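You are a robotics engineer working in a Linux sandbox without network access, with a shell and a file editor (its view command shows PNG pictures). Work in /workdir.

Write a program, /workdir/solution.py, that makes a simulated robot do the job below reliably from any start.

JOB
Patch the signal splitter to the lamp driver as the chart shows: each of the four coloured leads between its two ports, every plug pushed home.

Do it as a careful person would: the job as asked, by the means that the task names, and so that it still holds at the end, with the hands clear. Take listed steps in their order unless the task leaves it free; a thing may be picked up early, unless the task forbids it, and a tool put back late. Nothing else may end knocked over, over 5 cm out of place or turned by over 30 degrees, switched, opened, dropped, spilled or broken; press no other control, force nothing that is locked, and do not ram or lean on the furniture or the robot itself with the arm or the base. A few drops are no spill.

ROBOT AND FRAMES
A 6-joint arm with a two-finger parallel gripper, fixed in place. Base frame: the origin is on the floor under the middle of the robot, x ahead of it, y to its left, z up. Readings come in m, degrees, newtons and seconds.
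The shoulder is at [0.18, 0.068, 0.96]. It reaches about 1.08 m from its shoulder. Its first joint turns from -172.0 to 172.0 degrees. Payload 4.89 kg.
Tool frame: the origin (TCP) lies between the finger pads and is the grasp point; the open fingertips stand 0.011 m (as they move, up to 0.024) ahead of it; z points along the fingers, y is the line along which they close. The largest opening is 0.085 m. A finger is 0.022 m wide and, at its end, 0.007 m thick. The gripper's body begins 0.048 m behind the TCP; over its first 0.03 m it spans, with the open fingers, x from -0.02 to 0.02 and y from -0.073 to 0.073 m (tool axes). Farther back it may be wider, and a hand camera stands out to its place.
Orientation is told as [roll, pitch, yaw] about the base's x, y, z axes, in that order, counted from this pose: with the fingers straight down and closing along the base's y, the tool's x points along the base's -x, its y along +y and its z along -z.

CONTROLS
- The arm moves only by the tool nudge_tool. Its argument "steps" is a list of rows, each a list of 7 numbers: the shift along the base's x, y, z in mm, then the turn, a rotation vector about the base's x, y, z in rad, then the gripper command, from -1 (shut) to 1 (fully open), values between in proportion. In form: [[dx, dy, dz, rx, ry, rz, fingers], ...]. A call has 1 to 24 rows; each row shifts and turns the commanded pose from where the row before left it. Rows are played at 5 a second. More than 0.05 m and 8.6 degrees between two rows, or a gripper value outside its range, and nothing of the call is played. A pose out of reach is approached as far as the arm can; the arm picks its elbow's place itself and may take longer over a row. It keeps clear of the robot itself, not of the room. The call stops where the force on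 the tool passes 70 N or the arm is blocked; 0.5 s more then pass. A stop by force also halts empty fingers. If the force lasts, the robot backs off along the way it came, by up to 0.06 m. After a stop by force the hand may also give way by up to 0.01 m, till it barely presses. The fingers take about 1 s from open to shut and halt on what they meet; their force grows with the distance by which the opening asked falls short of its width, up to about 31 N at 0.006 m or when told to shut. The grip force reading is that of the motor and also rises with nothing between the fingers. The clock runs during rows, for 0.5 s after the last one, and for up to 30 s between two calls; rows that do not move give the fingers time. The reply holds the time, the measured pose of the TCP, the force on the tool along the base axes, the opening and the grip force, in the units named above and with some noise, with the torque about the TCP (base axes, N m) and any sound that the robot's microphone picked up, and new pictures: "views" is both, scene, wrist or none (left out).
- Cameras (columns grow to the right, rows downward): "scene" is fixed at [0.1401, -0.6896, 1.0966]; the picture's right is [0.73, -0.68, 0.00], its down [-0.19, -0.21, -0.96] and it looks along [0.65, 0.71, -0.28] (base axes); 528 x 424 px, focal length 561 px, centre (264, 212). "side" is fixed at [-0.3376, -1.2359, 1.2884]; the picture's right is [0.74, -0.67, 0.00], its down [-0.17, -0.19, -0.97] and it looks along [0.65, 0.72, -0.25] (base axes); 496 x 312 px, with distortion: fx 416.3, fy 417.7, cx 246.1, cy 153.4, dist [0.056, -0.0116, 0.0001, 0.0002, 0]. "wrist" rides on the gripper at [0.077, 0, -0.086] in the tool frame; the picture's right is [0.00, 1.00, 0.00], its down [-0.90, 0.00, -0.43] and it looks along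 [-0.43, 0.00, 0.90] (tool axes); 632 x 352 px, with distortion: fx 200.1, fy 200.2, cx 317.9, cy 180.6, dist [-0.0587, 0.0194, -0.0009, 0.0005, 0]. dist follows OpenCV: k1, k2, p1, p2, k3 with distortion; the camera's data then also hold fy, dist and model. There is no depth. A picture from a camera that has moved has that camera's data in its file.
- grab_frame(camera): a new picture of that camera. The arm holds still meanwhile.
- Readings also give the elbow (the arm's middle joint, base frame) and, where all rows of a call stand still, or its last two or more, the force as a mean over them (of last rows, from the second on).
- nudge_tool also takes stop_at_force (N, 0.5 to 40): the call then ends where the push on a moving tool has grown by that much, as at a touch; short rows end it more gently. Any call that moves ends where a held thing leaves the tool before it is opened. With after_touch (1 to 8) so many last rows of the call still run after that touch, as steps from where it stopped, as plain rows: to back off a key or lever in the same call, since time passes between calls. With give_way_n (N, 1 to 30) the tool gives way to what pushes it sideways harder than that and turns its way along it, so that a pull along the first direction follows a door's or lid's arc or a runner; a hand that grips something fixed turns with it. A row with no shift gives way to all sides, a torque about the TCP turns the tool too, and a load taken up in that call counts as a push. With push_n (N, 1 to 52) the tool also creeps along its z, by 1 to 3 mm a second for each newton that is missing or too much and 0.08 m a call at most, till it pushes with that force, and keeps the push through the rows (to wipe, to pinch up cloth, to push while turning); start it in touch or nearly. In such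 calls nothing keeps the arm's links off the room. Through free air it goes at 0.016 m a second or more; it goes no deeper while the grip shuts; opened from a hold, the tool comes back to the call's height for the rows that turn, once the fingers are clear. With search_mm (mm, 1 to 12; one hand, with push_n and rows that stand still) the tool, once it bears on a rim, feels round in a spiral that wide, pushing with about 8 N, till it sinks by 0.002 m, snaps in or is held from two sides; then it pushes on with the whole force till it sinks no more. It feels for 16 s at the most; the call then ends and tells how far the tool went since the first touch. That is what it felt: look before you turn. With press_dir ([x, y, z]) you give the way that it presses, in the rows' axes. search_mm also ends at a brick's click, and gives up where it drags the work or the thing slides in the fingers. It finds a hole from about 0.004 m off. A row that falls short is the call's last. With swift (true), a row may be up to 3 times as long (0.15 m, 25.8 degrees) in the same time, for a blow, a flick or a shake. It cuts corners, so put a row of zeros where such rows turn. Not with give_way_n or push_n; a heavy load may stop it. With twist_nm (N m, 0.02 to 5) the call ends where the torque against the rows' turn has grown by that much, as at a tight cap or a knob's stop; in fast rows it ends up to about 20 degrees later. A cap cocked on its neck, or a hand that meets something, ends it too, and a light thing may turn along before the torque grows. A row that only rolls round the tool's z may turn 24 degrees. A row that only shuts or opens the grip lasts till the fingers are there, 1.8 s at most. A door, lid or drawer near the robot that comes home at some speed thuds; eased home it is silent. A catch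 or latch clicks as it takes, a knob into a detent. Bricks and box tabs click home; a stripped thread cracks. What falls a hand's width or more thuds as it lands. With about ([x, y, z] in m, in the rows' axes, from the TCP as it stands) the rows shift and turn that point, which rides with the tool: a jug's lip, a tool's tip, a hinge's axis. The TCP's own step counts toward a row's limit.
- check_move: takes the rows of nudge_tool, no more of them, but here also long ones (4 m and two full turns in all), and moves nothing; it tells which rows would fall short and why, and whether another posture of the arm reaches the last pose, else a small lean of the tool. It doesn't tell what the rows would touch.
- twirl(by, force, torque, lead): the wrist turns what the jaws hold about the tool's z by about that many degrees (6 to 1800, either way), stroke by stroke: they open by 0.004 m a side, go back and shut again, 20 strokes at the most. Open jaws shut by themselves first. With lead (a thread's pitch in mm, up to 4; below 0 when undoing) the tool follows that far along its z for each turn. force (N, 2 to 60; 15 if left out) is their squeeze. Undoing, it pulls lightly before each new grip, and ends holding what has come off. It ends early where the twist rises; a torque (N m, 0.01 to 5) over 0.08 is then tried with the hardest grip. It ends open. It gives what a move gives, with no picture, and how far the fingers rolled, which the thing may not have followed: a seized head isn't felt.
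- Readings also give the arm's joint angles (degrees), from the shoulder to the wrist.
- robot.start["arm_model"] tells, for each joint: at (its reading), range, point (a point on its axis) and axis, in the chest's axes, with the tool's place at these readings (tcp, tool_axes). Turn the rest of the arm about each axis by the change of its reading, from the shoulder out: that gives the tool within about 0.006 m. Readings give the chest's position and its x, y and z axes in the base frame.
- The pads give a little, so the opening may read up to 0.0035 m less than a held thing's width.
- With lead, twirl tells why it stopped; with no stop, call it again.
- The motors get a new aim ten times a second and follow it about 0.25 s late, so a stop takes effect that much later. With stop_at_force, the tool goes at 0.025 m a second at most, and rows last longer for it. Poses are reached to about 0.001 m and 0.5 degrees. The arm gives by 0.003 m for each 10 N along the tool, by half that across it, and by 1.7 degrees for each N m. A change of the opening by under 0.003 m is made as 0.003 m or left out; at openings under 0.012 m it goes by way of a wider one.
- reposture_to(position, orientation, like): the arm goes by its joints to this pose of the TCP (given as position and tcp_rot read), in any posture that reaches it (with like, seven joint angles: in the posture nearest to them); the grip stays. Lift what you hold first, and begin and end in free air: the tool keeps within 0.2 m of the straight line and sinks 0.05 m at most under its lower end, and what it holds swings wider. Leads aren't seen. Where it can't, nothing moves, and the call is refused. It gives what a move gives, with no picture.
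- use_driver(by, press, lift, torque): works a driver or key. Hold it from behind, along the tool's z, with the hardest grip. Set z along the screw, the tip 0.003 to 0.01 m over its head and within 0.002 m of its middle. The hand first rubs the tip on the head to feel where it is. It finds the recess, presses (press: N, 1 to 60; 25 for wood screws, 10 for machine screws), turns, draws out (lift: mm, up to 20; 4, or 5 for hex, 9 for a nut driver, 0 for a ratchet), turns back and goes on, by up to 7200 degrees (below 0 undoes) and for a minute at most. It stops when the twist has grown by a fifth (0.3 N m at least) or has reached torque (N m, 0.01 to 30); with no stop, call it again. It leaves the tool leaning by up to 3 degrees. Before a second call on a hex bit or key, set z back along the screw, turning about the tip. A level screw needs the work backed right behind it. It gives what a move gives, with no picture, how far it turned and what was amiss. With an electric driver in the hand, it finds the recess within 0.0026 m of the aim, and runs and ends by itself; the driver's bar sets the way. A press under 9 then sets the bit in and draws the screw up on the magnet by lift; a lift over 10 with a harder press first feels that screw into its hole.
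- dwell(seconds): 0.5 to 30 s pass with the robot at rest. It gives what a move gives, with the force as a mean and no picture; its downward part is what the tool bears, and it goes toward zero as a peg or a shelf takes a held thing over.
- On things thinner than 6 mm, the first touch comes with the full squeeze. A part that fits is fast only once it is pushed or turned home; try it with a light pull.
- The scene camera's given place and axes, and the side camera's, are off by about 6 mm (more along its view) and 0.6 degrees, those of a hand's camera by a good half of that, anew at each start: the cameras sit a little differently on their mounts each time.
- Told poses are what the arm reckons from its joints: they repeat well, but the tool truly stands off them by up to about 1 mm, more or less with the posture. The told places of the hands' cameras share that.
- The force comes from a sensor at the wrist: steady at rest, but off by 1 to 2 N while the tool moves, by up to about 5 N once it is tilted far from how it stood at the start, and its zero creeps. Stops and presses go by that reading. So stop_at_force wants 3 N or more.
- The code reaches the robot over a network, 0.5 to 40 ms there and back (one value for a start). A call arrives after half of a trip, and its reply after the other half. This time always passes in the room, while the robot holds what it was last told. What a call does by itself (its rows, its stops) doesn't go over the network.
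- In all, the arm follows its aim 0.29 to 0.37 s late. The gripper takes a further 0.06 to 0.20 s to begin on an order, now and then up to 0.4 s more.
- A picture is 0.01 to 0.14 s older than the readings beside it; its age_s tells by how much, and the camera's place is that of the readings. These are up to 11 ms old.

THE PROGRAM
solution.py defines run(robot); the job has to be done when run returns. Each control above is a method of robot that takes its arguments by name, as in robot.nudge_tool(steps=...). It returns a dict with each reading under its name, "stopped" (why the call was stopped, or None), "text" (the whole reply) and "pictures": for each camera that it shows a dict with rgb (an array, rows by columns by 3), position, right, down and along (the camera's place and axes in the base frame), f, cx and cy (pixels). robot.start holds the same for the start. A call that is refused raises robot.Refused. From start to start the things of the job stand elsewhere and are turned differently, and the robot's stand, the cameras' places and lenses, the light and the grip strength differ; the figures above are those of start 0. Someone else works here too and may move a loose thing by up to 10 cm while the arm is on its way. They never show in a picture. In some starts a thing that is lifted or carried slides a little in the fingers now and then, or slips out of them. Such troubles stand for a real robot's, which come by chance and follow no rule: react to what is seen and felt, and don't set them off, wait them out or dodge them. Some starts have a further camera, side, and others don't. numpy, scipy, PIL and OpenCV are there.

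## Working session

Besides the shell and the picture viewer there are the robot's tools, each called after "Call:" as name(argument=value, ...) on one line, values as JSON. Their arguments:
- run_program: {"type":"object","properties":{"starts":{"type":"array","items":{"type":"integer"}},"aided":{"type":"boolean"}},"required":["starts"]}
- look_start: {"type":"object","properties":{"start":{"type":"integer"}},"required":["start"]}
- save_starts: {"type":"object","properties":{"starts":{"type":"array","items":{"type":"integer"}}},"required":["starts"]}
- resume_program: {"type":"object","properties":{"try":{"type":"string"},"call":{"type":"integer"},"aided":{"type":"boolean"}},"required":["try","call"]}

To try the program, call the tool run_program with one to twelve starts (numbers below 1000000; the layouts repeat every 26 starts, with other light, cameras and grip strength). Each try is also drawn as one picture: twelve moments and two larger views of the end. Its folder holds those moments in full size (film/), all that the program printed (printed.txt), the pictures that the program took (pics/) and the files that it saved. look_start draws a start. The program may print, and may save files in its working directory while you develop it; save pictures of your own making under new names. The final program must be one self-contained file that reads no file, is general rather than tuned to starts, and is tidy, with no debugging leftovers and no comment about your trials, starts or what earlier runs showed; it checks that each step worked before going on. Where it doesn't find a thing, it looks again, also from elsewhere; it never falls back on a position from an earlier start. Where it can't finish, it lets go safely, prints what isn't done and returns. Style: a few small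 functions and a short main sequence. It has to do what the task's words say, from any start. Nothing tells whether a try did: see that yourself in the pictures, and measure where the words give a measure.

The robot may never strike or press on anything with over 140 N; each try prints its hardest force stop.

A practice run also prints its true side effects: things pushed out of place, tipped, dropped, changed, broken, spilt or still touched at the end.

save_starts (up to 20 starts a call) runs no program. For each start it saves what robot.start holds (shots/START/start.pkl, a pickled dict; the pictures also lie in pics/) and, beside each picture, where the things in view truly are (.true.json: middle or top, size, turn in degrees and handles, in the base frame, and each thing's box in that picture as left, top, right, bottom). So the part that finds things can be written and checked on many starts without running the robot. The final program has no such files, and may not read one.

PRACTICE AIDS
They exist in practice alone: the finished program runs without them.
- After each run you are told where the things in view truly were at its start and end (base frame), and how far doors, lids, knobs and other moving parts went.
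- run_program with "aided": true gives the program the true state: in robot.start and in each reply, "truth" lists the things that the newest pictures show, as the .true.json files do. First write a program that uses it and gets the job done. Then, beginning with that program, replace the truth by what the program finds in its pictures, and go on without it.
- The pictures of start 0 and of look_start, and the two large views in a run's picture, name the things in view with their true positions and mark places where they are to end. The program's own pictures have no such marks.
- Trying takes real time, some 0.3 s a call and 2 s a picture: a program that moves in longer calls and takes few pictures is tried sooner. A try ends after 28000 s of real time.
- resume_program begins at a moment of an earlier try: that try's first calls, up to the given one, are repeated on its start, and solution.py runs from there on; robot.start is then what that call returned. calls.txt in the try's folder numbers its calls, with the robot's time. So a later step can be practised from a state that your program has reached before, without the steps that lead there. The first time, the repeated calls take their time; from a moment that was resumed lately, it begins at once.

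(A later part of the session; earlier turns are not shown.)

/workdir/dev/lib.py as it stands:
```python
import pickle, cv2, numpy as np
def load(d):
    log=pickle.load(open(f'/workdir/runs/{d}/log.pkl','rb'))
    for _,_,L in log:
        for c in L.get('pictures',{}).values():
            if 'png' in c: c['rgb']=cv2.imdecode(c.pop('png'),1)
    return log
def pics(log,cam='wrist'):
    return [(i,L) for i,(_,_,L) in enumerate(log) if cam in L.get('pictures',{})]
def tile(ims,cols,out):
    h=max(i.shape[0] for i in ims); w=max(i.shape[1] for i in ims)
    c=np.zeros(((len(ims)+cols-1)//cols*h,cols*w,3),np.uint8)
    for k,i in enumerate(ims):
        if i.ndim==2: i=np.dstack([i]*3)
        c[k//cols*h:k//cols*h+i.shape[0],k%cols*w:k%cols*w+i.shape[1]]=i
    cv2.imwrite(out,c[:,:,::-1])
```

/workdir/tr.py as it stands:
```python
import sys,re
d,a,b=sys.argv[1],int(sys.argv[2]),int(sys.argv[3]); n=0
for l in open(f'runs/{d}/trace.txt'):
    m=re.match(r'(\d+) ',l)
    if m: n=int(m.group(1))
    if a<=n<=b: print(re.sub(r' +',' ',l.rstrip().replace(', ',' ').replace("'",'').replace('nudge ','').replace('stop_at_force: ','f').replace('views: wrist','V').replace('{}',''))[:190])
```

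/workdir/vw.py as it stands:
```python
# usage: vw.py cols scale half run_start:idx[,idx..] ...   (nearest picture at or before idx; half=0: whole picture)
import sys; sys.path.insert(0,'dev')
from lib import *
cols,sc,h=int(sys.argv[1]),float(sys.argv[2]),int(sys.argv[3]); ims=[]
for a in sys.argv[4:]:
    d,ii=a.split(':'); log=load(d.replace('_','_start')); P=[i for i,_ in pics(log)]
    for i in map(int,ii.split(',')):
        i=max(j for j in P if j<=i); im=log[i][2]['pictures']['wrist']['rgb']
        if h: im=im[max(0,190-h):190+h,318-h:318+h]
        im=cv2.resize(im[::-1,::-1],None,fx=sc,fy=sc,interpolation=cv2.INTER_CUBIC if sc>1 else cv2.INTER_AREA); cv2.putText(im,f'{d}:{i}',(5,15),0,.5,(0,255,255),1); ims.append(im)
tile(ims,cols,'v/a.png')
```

View /workdir/v/a.png

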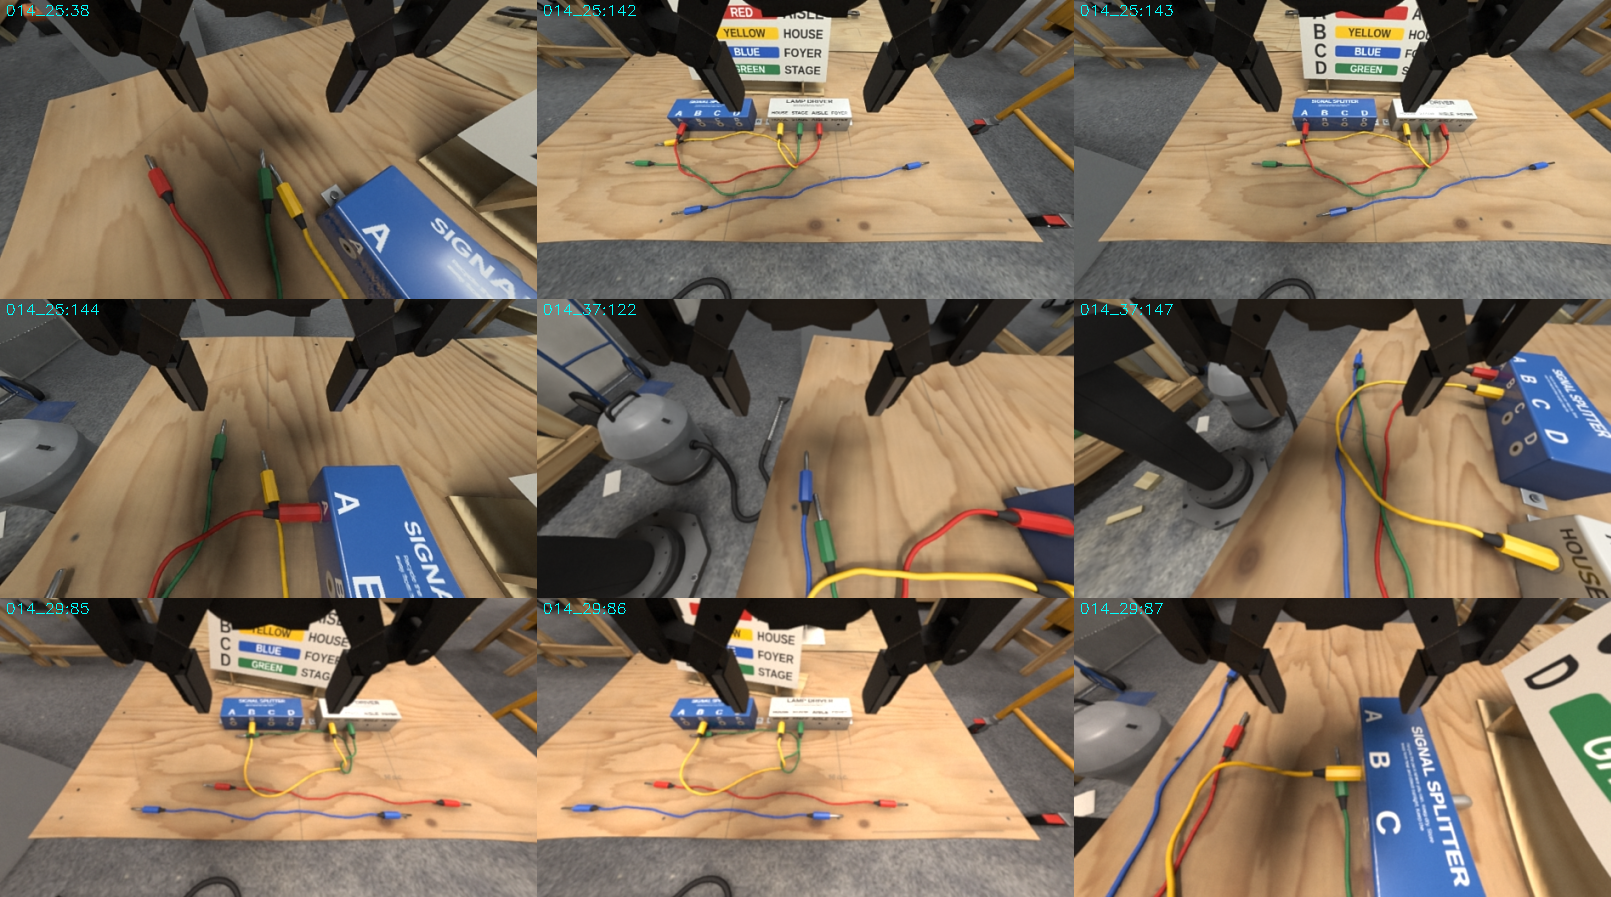

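```bash
cd /workdir; python3 vw.py 3 0.85 0 014_29:227,237,255,282,391 014_50:309,357,367,383,410,418,427; python3 tr.py 014_start50 309 315;  python3 tr.py 014_start50 362 383 | cut -c1-150; python3 tr.py 014_start50 414 427 | cut -c1-150
```

```text
309 8 [ 31.7 -108.5 -163.9] g1.00 {V} -> 957.4 [0.6697 0.0409 0.8427] [-0.1 -7.8 40.0] [0.6 -0.7 0.1] [0.11 0.06 0.0] 0.0851 0.2
 # TAKE (green 0) Spot(score=0.7761080265045166 place=array([0.6545 0.0289 0.7287]) yaw=40.0) None
310 11 [ 43. -216.8 -0.5] g1.00 {V} -> 961.5 [0.7132 -0.1765 0.8415] [-0.1 -8.0 -30.3] [-0.1 -1.0 0.0] [0.15 0.0 -0.02] 0.0851 0.0
 # TOW (green 0) [0.6545 0.0289 0.7287] [ 0.6945 -0.1549 0.7467] [-0.065 -0.1126 0. ]
311 6 [-18.7 21.6 -15.8] g-0.39 -> 963.5 [0.6944 -0.1546 0.8265] [0.1 -14.9 -19.1] [0.0 -1.7 -0.2] [0.25 -0.02 0.02] 0.0258 0.1
312 16 [ 0.1 -0.3 -79.8] g-0.39 {f6} -> 967.4 [0.6947 -0.1545 0.7461] [0.1 -14.9 -19.1] [0.7 -1.7 1.2] [0.26 0.07 0.03] 0.0258 0.0
313 3 [0. 0. 0.] g-1.00 -> 969.3 [0.6947 -0.1544 0.7464] [0.1 -14.9 -19.0] [0.5 -1.2 1.1] [0.18 0.02 0.03] 0.0027 39.1
314 3 [ 0. 0. 12.] g-1.00 {f9} -> 970.8 [0.6953 -0.1542 0.7533] [0.1 -14.6 -19.0] [0.6 -1.1 -4.8] [0.21 0.01 0.01] 0.0027 39.2 stopped in row 3: the force on the tool changed by as much a
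 # TROUBLE (green 0) the lead caught on something
315 7 [-34.8 0. 0. ] g-1.00 {f9} -> 971.9 [0.6944 -0.1546 0.7525] [-0.2 -14.9 -18.9] [4.8 -1.8 -4.8] [0.29 0.1 0.05] 0.0027 38.5 stopped in row 3: the force on the tool changed by as much a
362 13 [64.1 0. 0. ] g-1.00 {f9} -> 1096.8 [0.6997 -0.0551 0.8252] [0.0 0.0 -14.6] [-0.2 -0.7 0.2] [0.09 -0.04 -0.01] 0.016 38.5
363 13 [ 0.2 62.1 0.5] g-1.00 {f9} -> 1100.0 [0.7 0.0066 0.8244] [-0.2 -0.1 -0.3] [-0.4 -1.4 -0.3] [0.2 -0.09 -0.01] 0.0156 38.9
364 12 [ -0.1 0.4 -47.2] g-1.00 {f9 V} -> 1103.1 [0.7002 0.0071 0.7778] [0.2 0.2 0.2] [0.2 -1.2 0.1] [0.18 0.0 -0.01] 0.0156 38.6
 # shift 1.9 1.3 0.86
365 2 [ 7.5 -0.1 -0.6] g-1.00 -> 1104.3 [0.7075 0.0071 0.7776] [0.2 0.3 0.2] [0.1 -0.7 0.3] [0.1 -0.01 -0.02] 0.0156 39.0
366 12 [23.2 -0.1 -0.4] g-1.00 {f15} -> 1107.3 [0.7218 0.0072 0.7772] [0.2 0.3 0.1] [-0.6 -0.6 -0.1] [0.14 0.18 0.01] 0.016 38.8 stopped in row 12: th
 # poke 0.0 0.0 [ 7.1 0.2 -0. ]
367 4 [14. 0. 0.] g-1.00 -> 1108.8 [0.7236 0.0069 0.7769] [0.2 2.3 0.2] [-40.5 -1.2 9.5] [0.15 0.7 -0.03] 0.0156 38.9
368 1 [2. 0. 0.] g-1.00 -> 1109.6 [0.7245 0.0073 0.7764] [0.1 2.6 0.1] [-41.5 -1.2 7.0] [0.03 0.89 -0.05] 0.0156 38.9
369 1 [2. 0. 0.] g-1.00 -> 1110.5 [0.7265 0.0074 0.7759] [0.2 2.6 0.1] [-41.7 -0.9 6.7] [0.06 0.9 -0.02] 0.0156 38.6
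370 1 [2. 0. 0.] g-1.00 -> 1111.4 [0.7285 0.0071 0.7758] [0.2 2.8 0.1] [-42.2 -0.9 5.5] [0.01 0.94 -0.03] 0.0156 38.1
371 1 [2. 0. 0.] g-1.00 -> 1112.3 [0.7302 0.0071 0.7759] [0.1 2.8 0.1] [-43.5 -1.5 6.0] [0.07 0.9 -0.03] 0.016 38.5
372 1 [2. 0. 0.] g-1.00 -> 1113.1 [0.7334 0.0072 0.7754] [0.2 2.6 0.1] [-39.5 -1.4 5.0] [0.14 0.93 -0.01] 0.0156 38.7
373 1 [2. 0. 0.] g-1.00 -> 1114.0 [0.737 0.0071 0.7763] [0.2 2.4 0.1] [-37.1 -1.3 6.2] [0.09 0.77 -0.03] 0.0156 38.4
374 1 [2. 0. 0.] g-1.00 -> 1114.9 [0.7401 0.007 0.7769] [0.2 2.1 0.1] [-33.8 -0.9 8.3] [0.05 0.68 -0.03] 0.0156 38.5
375 1 [2. 0. 0.] g-1.00 -> 1115.8 [0.7432 0.0071 0.7777] [0.2 1.8 0.1] [-29.6 -1.4 7.6] [0.13 0.69 -0.03] 0.0156 39.0
376 1 [2. 0. 0.] g-1.00 -> 1116.6 [0.7454 0.0073 0.7789] [0.2 1.7 0.1] [-30.0 -0.5 9.9] [0.04 0.57 -0.02] 0.0156 38.8
377 1 [2. 0. 0.] g-1.00 -> 1117.5 [0.753 0.0071 0.7781] [0.2 1.0 0.1] [-12.7 -1.1 3.8] [0.12 0.32 -0.02] 0.0156 38.5
378 1 [2. 0. 0.] g-1.00 -> 1118.4 [0.7558 0.007 0.7777] [0.2 0.8 0.1] [-9.9 -1.4 3.5] [0.16 0.33 -0.02] 0.0156 39.0
379 1 [2. 0. 0.] g-1.00 -> 1119.3 [0.7573 0.0072 0.7781] [0.1 0.8 0.1] [-9.3 -1.4 3.1] [0.14 0.29 -0.02] 0.0156 38.0
 # push False [13.5 0. 0. ] [-9.3 -1.4 3.1]
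380 2 [-2.8 -0. 0. ] g-1.00 -> 1120.3 [0.7572 0.007 0.7776] [0.2 0.3 0.2] [-3.6 -0.6 1.3] [0.22 0.15 0.01] 0.0156 38.5
381 3 [0. 0. 0.] g-0.39 -> 1122.4 [0.7572 0.007 0.7776] [0.2 0.3 0.1] [0.1 -1.0 0.6] [0.15 0.0 -0.01] 0.0262 0.1
382 3 [ 0. 0. 48.1] g-0.39 -> 1123.7 [0.7577 0.0067 0.8252] [0.2 0.1 0.1] [0.4 -1.7 0.0] [0.24 0.05 -0.01] 0.0262 0.1
383 5 [-11.1 0.3 0.5] g-0.39 {V} -> 1125.4 [0.7461 0.0073 0.826] [-0.1 -8.2 0.2] [0.4 -1.1 0.3] [0.17 0.04 0.0] 0.0262 0.1
 # shift 0.56 0.0 0.0
 # TROUBLE (green 0) the green plug is not in its port
414 16 [ 0. 0. 78.3] g-1.00 {f9} -> 1241.5 [0.6496 -0.4098 0.8258] [0.3 -7.8 -75.1] [0.3 -1.5 -0.6] [0.23 0.05 -0.03] 0.0156 38.8
415 10 [46.8 -0. 0. ] g-1.00 {f9} -> 1244.1 [0.6963 -0.4095 0.8257] [0.3 -7.8 -75.0] [-0.6 -1.1 -0.4] [0.18 -0.07 0.01] 0.0156 38.9
416 24 [ 0.2 117.8 -0. ] g-1.00 {f9} -> 1249.6 [0.6966 -0.2918 0.826] [0.1 -8.0 -39.8] [0.3 -1.6 0.2] [0.21 0.03 -0.01] 0.0156 38.6
417 24 [ 0.2 117.8 -0. ] g-1.00 {f9} -> 1255.1 [0.6961 -0.1748 0.8261] [-0.4 -8.3 -4.5] [-0.2 -1.6 -0.1] [0.2 -0.08 -0.01] 0.0156 39.0
418 3 [ 0. 14.7 -0. ] g-1.00 {f9} -> 1256.3 [0.6963 -0.1597 0.8261] [-0.4 -8.3 -0.1] [0.8 -1.9 -0.1] [0.27 0.06 0.01] 0.0156 38.8
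419 13 [ 0.4 0.5 -53.3] g-1.00 {f9 V} -> 1259.6 [0.6967 -0.1599 0.7728] [0.0 -7.9 -0.1] [-0.1 -1.9 0.6] [0.24 -0.05 0.01] 0.0156 38.4
 # shift 1.84 1.0 0.42
420 2 [8. 0.7 0. ] g-1.00 -> 1260.8 [0.7041 -0.1587 0.7729] [0.0 -7.9 -0.1] [0.4 -1.2 -0.8] [0.16 0.02 -0.01] 0.0156 38.5
421 12 [23.6 -0.5 -0.1] g-1.00 {f15} -> 1263.6 [0.7183 -0.1591 0.7729] [0.1 -7.4 -0.1] [-0.1 -1.6 0.2] [0.24 0.02 0.01] 0.0156 39.1 stopped in row 11:
 # poke 0.0 0.0 [6.6 0.1 0.1]
422 4 [14. -0. 0.] g-1.00 -> 1265.1 [0.7189 -0.1592 0.774] [0.3 -6.1 -0.1] [-45.8 0.2 10.9] [0.28 0.48 0.1] 0.0156 39.1
423 1 [ 2. -0. 0.] g-1.00 -> 1265.9 [0.72 -0.1591 0.7732] [0.3 -5.7 -0.2] [-49.1 -0.9 9.6] [0.26 0.61 0.05] 0.0156 38.1
 # push False [48.9 0. 0. ] [-49.1 -0.9 9.6]
424 2 [-14.7 0. 0. ] g-1.00 -> 1267.0 [0.72 -0.1582 0.7736] [0.2 -8.0 -0.1] [-1.1 -2.0 0.3] [0.26 -0.1 -0.01] 0.0156 38.7
425 3 [0. 0. 0.] g-0.39 -> 1268.7 [0.72 -0.1582 0.7736] [0.2 -8.0 -0.1] [-0.5 -1.9 0.0] [0.27 -0.09 0.0] 0.0262 0.1
426 3 [ 0. 0. 52.1] g-0.39 -> 1270.0 [0.7202 -0.1584 0.8253] [0.2 -8.0 -0.1] [-0.2 -1.4 -0.7] [0.21 -0.06 -0.01] 0.0262 0.2
427 5 [26.4 -0.9 0.4] g-0.39 {V} -> 1271.6 [0.7462 -0.1601 0.8256] [0.2 -8.0 -0.1] [-0.1 -1.7 -0.6] [0.23 -0.04 -0.01] 0.0262 0.1
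 # shift 0.77 0.0 0.0
 # TROUBLE (green 1) the green plug is not in its port
```

View /workdir/v/a.png

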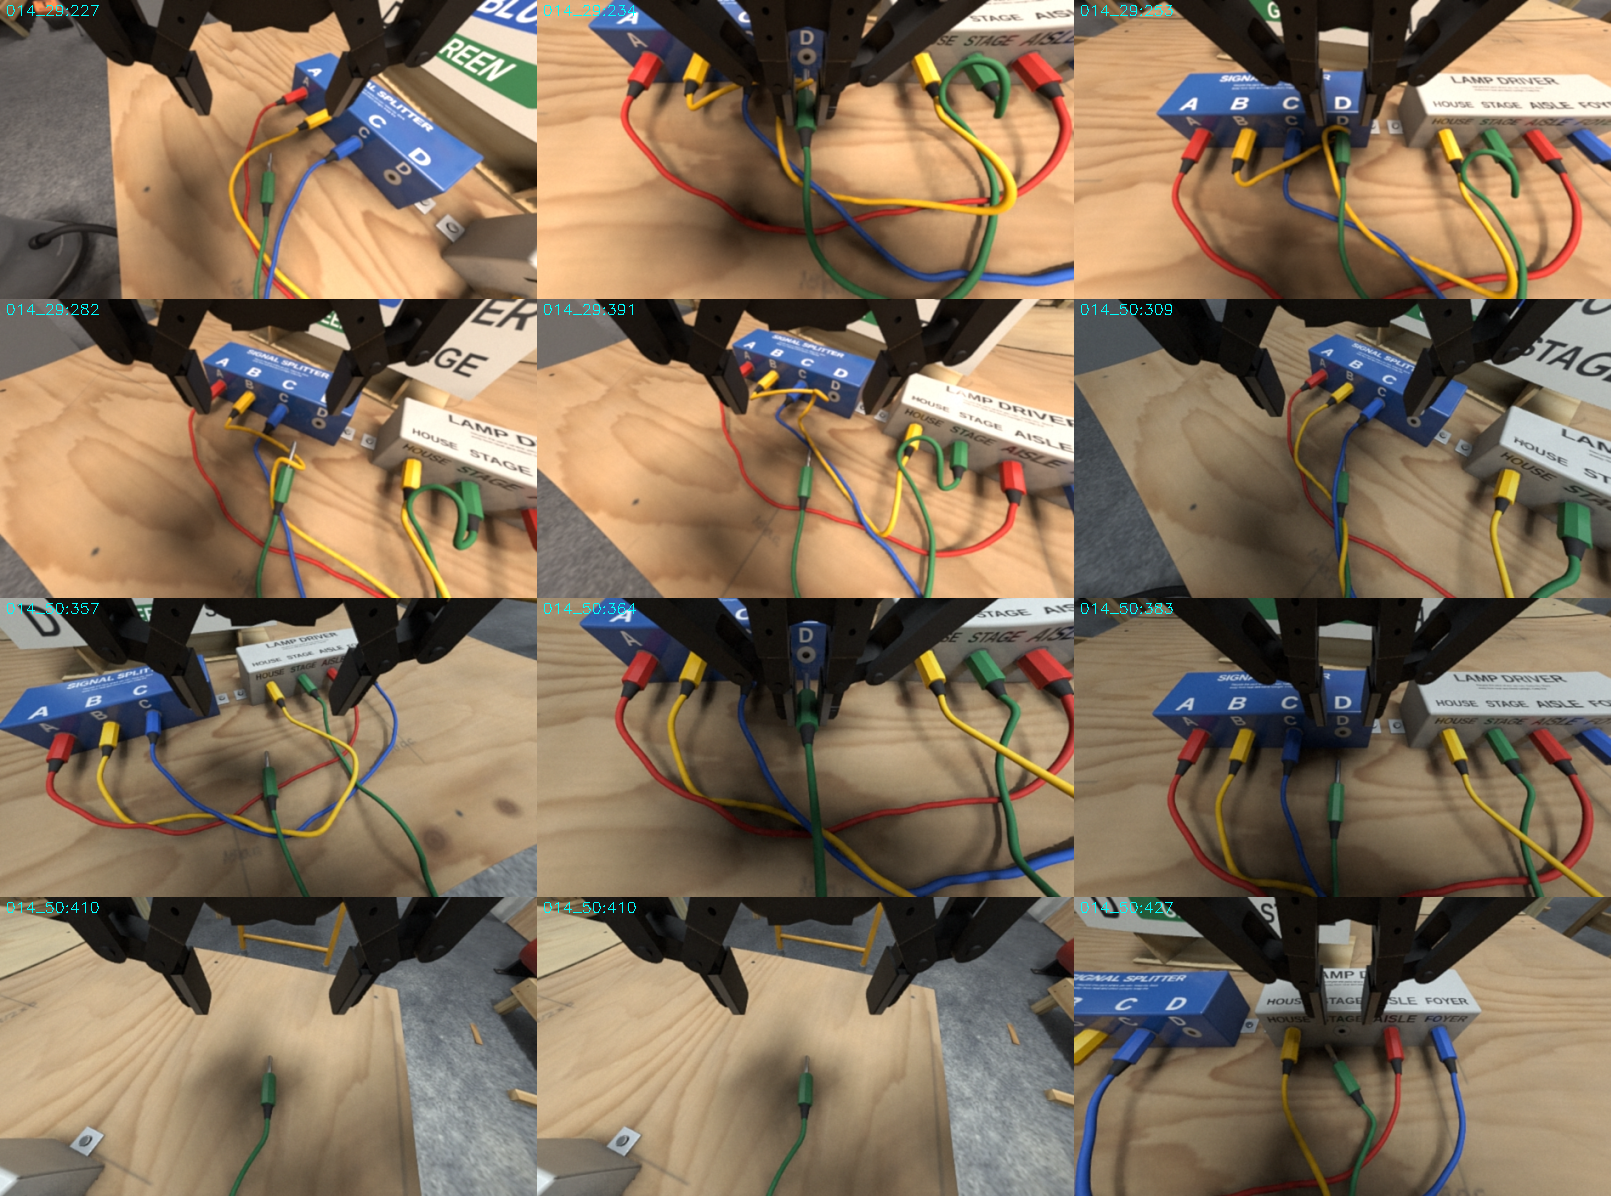

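```bash
cd /workdir; python3 vw.py 3 0.85 0 014_28:90,100,101 014_31:94,95,107; python3 tr.py 014_start31 95 104 | cut -c1-170; python3 - <<'E'
import glob,re
from collections import Counter
C=Counter(); 
for f in glob.glob('runs/01[24]_start*/trace.txt'):
    last=None
    for l in open(f):
        w=l.split()
        if len(w)>1 and w[1]=='poke':
            if last is not None: C[('miss',round(last))]+=1
            last=float(re.findall(r'-?\d+\.\d*',l[l.index('['):])[0])
        elif len(w)>1 and w[1] in('push','TROUBLE') and last is not None:
            C[(w[2] if w[1]=='push' else 'miss',round(last))]+=1; last=None
print(sorted(C.items()))
E
grep -n -A16 HAUL runs/014_start25/trace.txt | tail -5 | cut -c1-200; grep -i "short\|reach" runs/014_start*/trace.txt | cut -c1-220 | head; grep -c . runs/014_start28/calls.txt; ls runs/014_start28/pics | sed -n 28,36p
```

```text
95 5 [-64.9 92.7 -0.1] g1.00 {V} -> 279.2 [0.6417 -0.2716 0.8421] [0.1 -8.0 -50.9] [0.8 -0.7 0.5] [0.12 0.09 -0.01] 0.0853 0.0
 # TOW (yellow 1) [ 0.6953 -0.3457 0.728 ] [ 0.6213 -0.245 0.744 ] [-0.1222 -0.0445 0. ]
96 6 [-20.4 26.6 -17.1] g-0.39 -> 281.2 [0.6211 -0.2453 0.8244] [0.3 -0.2 -57.2] [0.8 -0.8 0.8] [0.11 0.09 0.02] 0.0257 0.1
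97 17 [ 0.2 0.3 -80.4] g-0.39 {f6} -> 285.3 [0.6214 -0.2455 0.7447] [-0.2 -0.2 -57.2] [1.0 -1.0 0.5] [0.16 0.15 0.02] 0.0257 0.1
98 3 [0. 0. 0.] g-1.00 -> 287.2 [0.6216 -0.2455 0.7449] [-0.2 0.1 -57.2] [0.9 -0.8 0.4] [0.14 0.13 0.0] 0.0043 31.3
99 3 [ 0. 0. 12.] g-1.00 {f9} -> 288.5 [0.621 -0.2445 0.7564] [-0.3 0.2 -57.2] [0.4 -1.2 -0.1] [0.18 0.05 -0.02] 0.0043 31.1
100 24 [-108.6 -39.5 0. ] g-1.00 {f9} -> 293.9 [0.513 -0.283 0.757] [-0.2 0.2 -57.2] [3.2 0.0 -0.1] [0.15 0.08 0.03] 0.0043 30.9
101 3 [-13.6 -4.9 0. ] g-1.00 {f9} -> 295.4 [0.5053 -0.2873 0.7573] [0.5 -0.1 -57.0] [7.7 1.5 0.6] [0.15 0.11 0.06] 0.0043 30.5 stopped in row 3: the force on the tool ch
 # TROUBLE (yellow 1) the lead caught on something
102 1 [0. 0. 0.] g-1.00 {f9} -> 296.3 [0.5056 -0.2872 0.7568] [0.2 0.1 -57.2] [6.8 1.8 0.4] [0.05 0.09 0.07] 0.0043 30.7
103 2 [ 0. 0. -6.8] g-1.00 {f5} -> 297.4 [0.5059 -0.2873 0.7512] [0.2 0.0 -57.2] [6.0 1.3 1.0] [0.14 -0.04 0.08] 0.0043 31.3
104 3 [0. 0. 0.] g-0.39 -> 300.1 [0.5073 -0.287 0.752] [0.5 -0.1 -57.2] [3.8 0.6 1.0] [0.08 0.05 0.06] 0.0273 0.1
[(('False', 7), 2), (('False', 12), 1), (('False', 13), 2), (('False', 14), 1), (('True', 11), 1), (('True', 12), 3), (('True', 13), 8), (('True', 14), 78), (('True', 15), 85), (('True', 16), 25), (('miss', -1), 1), (('miss', 0), 5), (('miss', 1), 1), (('miss', 2), 6), (('miss', 3), 6), (('miss', 4), 5)]
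319-249 nudge 12 [-6.6 36.7 46.9] g-1.00 {'stop_at_force': 9} -> 775.7 [0.8023, 0.1689, 1.2157] [0.0, -8.1, -78.4] [0.1, 0.0, 0.5] [-0.02, 0.01, 0.0] 0.0156 33.8  
320-250 nudge 24 [ -0.4 -92.6 -76.2] g-1.00 {'stop_at_force': 9} -> 781.1 [0.8018, 0.0751, 1.1393] [0.2, -8.1, -78.5] [0.2, 0.3, 0.9] [-0.03, 0.04, 0.01] 0.0156 33.6  
321-251 nudge 24 [ -0.4 -92.6 -76.2] g-1.00 {'stop_at_force': 9} -> 786.6 [0.8024, -0.018, 1.0625] [0.2, -8.1, -78.5] [0.1, 0.8, 0.7] [-0.1, 0.04, -0.01] 0.0156 33.7  
322-252 nudge 24 [ -0.4 -92.6 -76.2] g-1.00 {'stop_at_force': 9} -> 792.0 [0.8023, -0.112, 0.9856] [0.2, -8.1, -78.5] [-0.3, 0.6, 1.0] [-0.06, -0.03, 0.0] 0.0156 33.8  
323-253 nudge 24 [ -0.4 -92.6 -76.2] g-1.00 {'stop_at_force': 9} -> 797.4 [0.8021, -0.2057, 0.9088] [0.2, -8.1, -78.5] [0.5, 1.0, 1.0] [-0.13, 0.08, -0.01] 0.0156 34.0  
247
014_wrist.png
015_wrist.json
015_wrist.png
017_wrist.json
017_wrist.png
018_wrist.json
018_wrist.png
020_wrist.json
020_wrist.png
```

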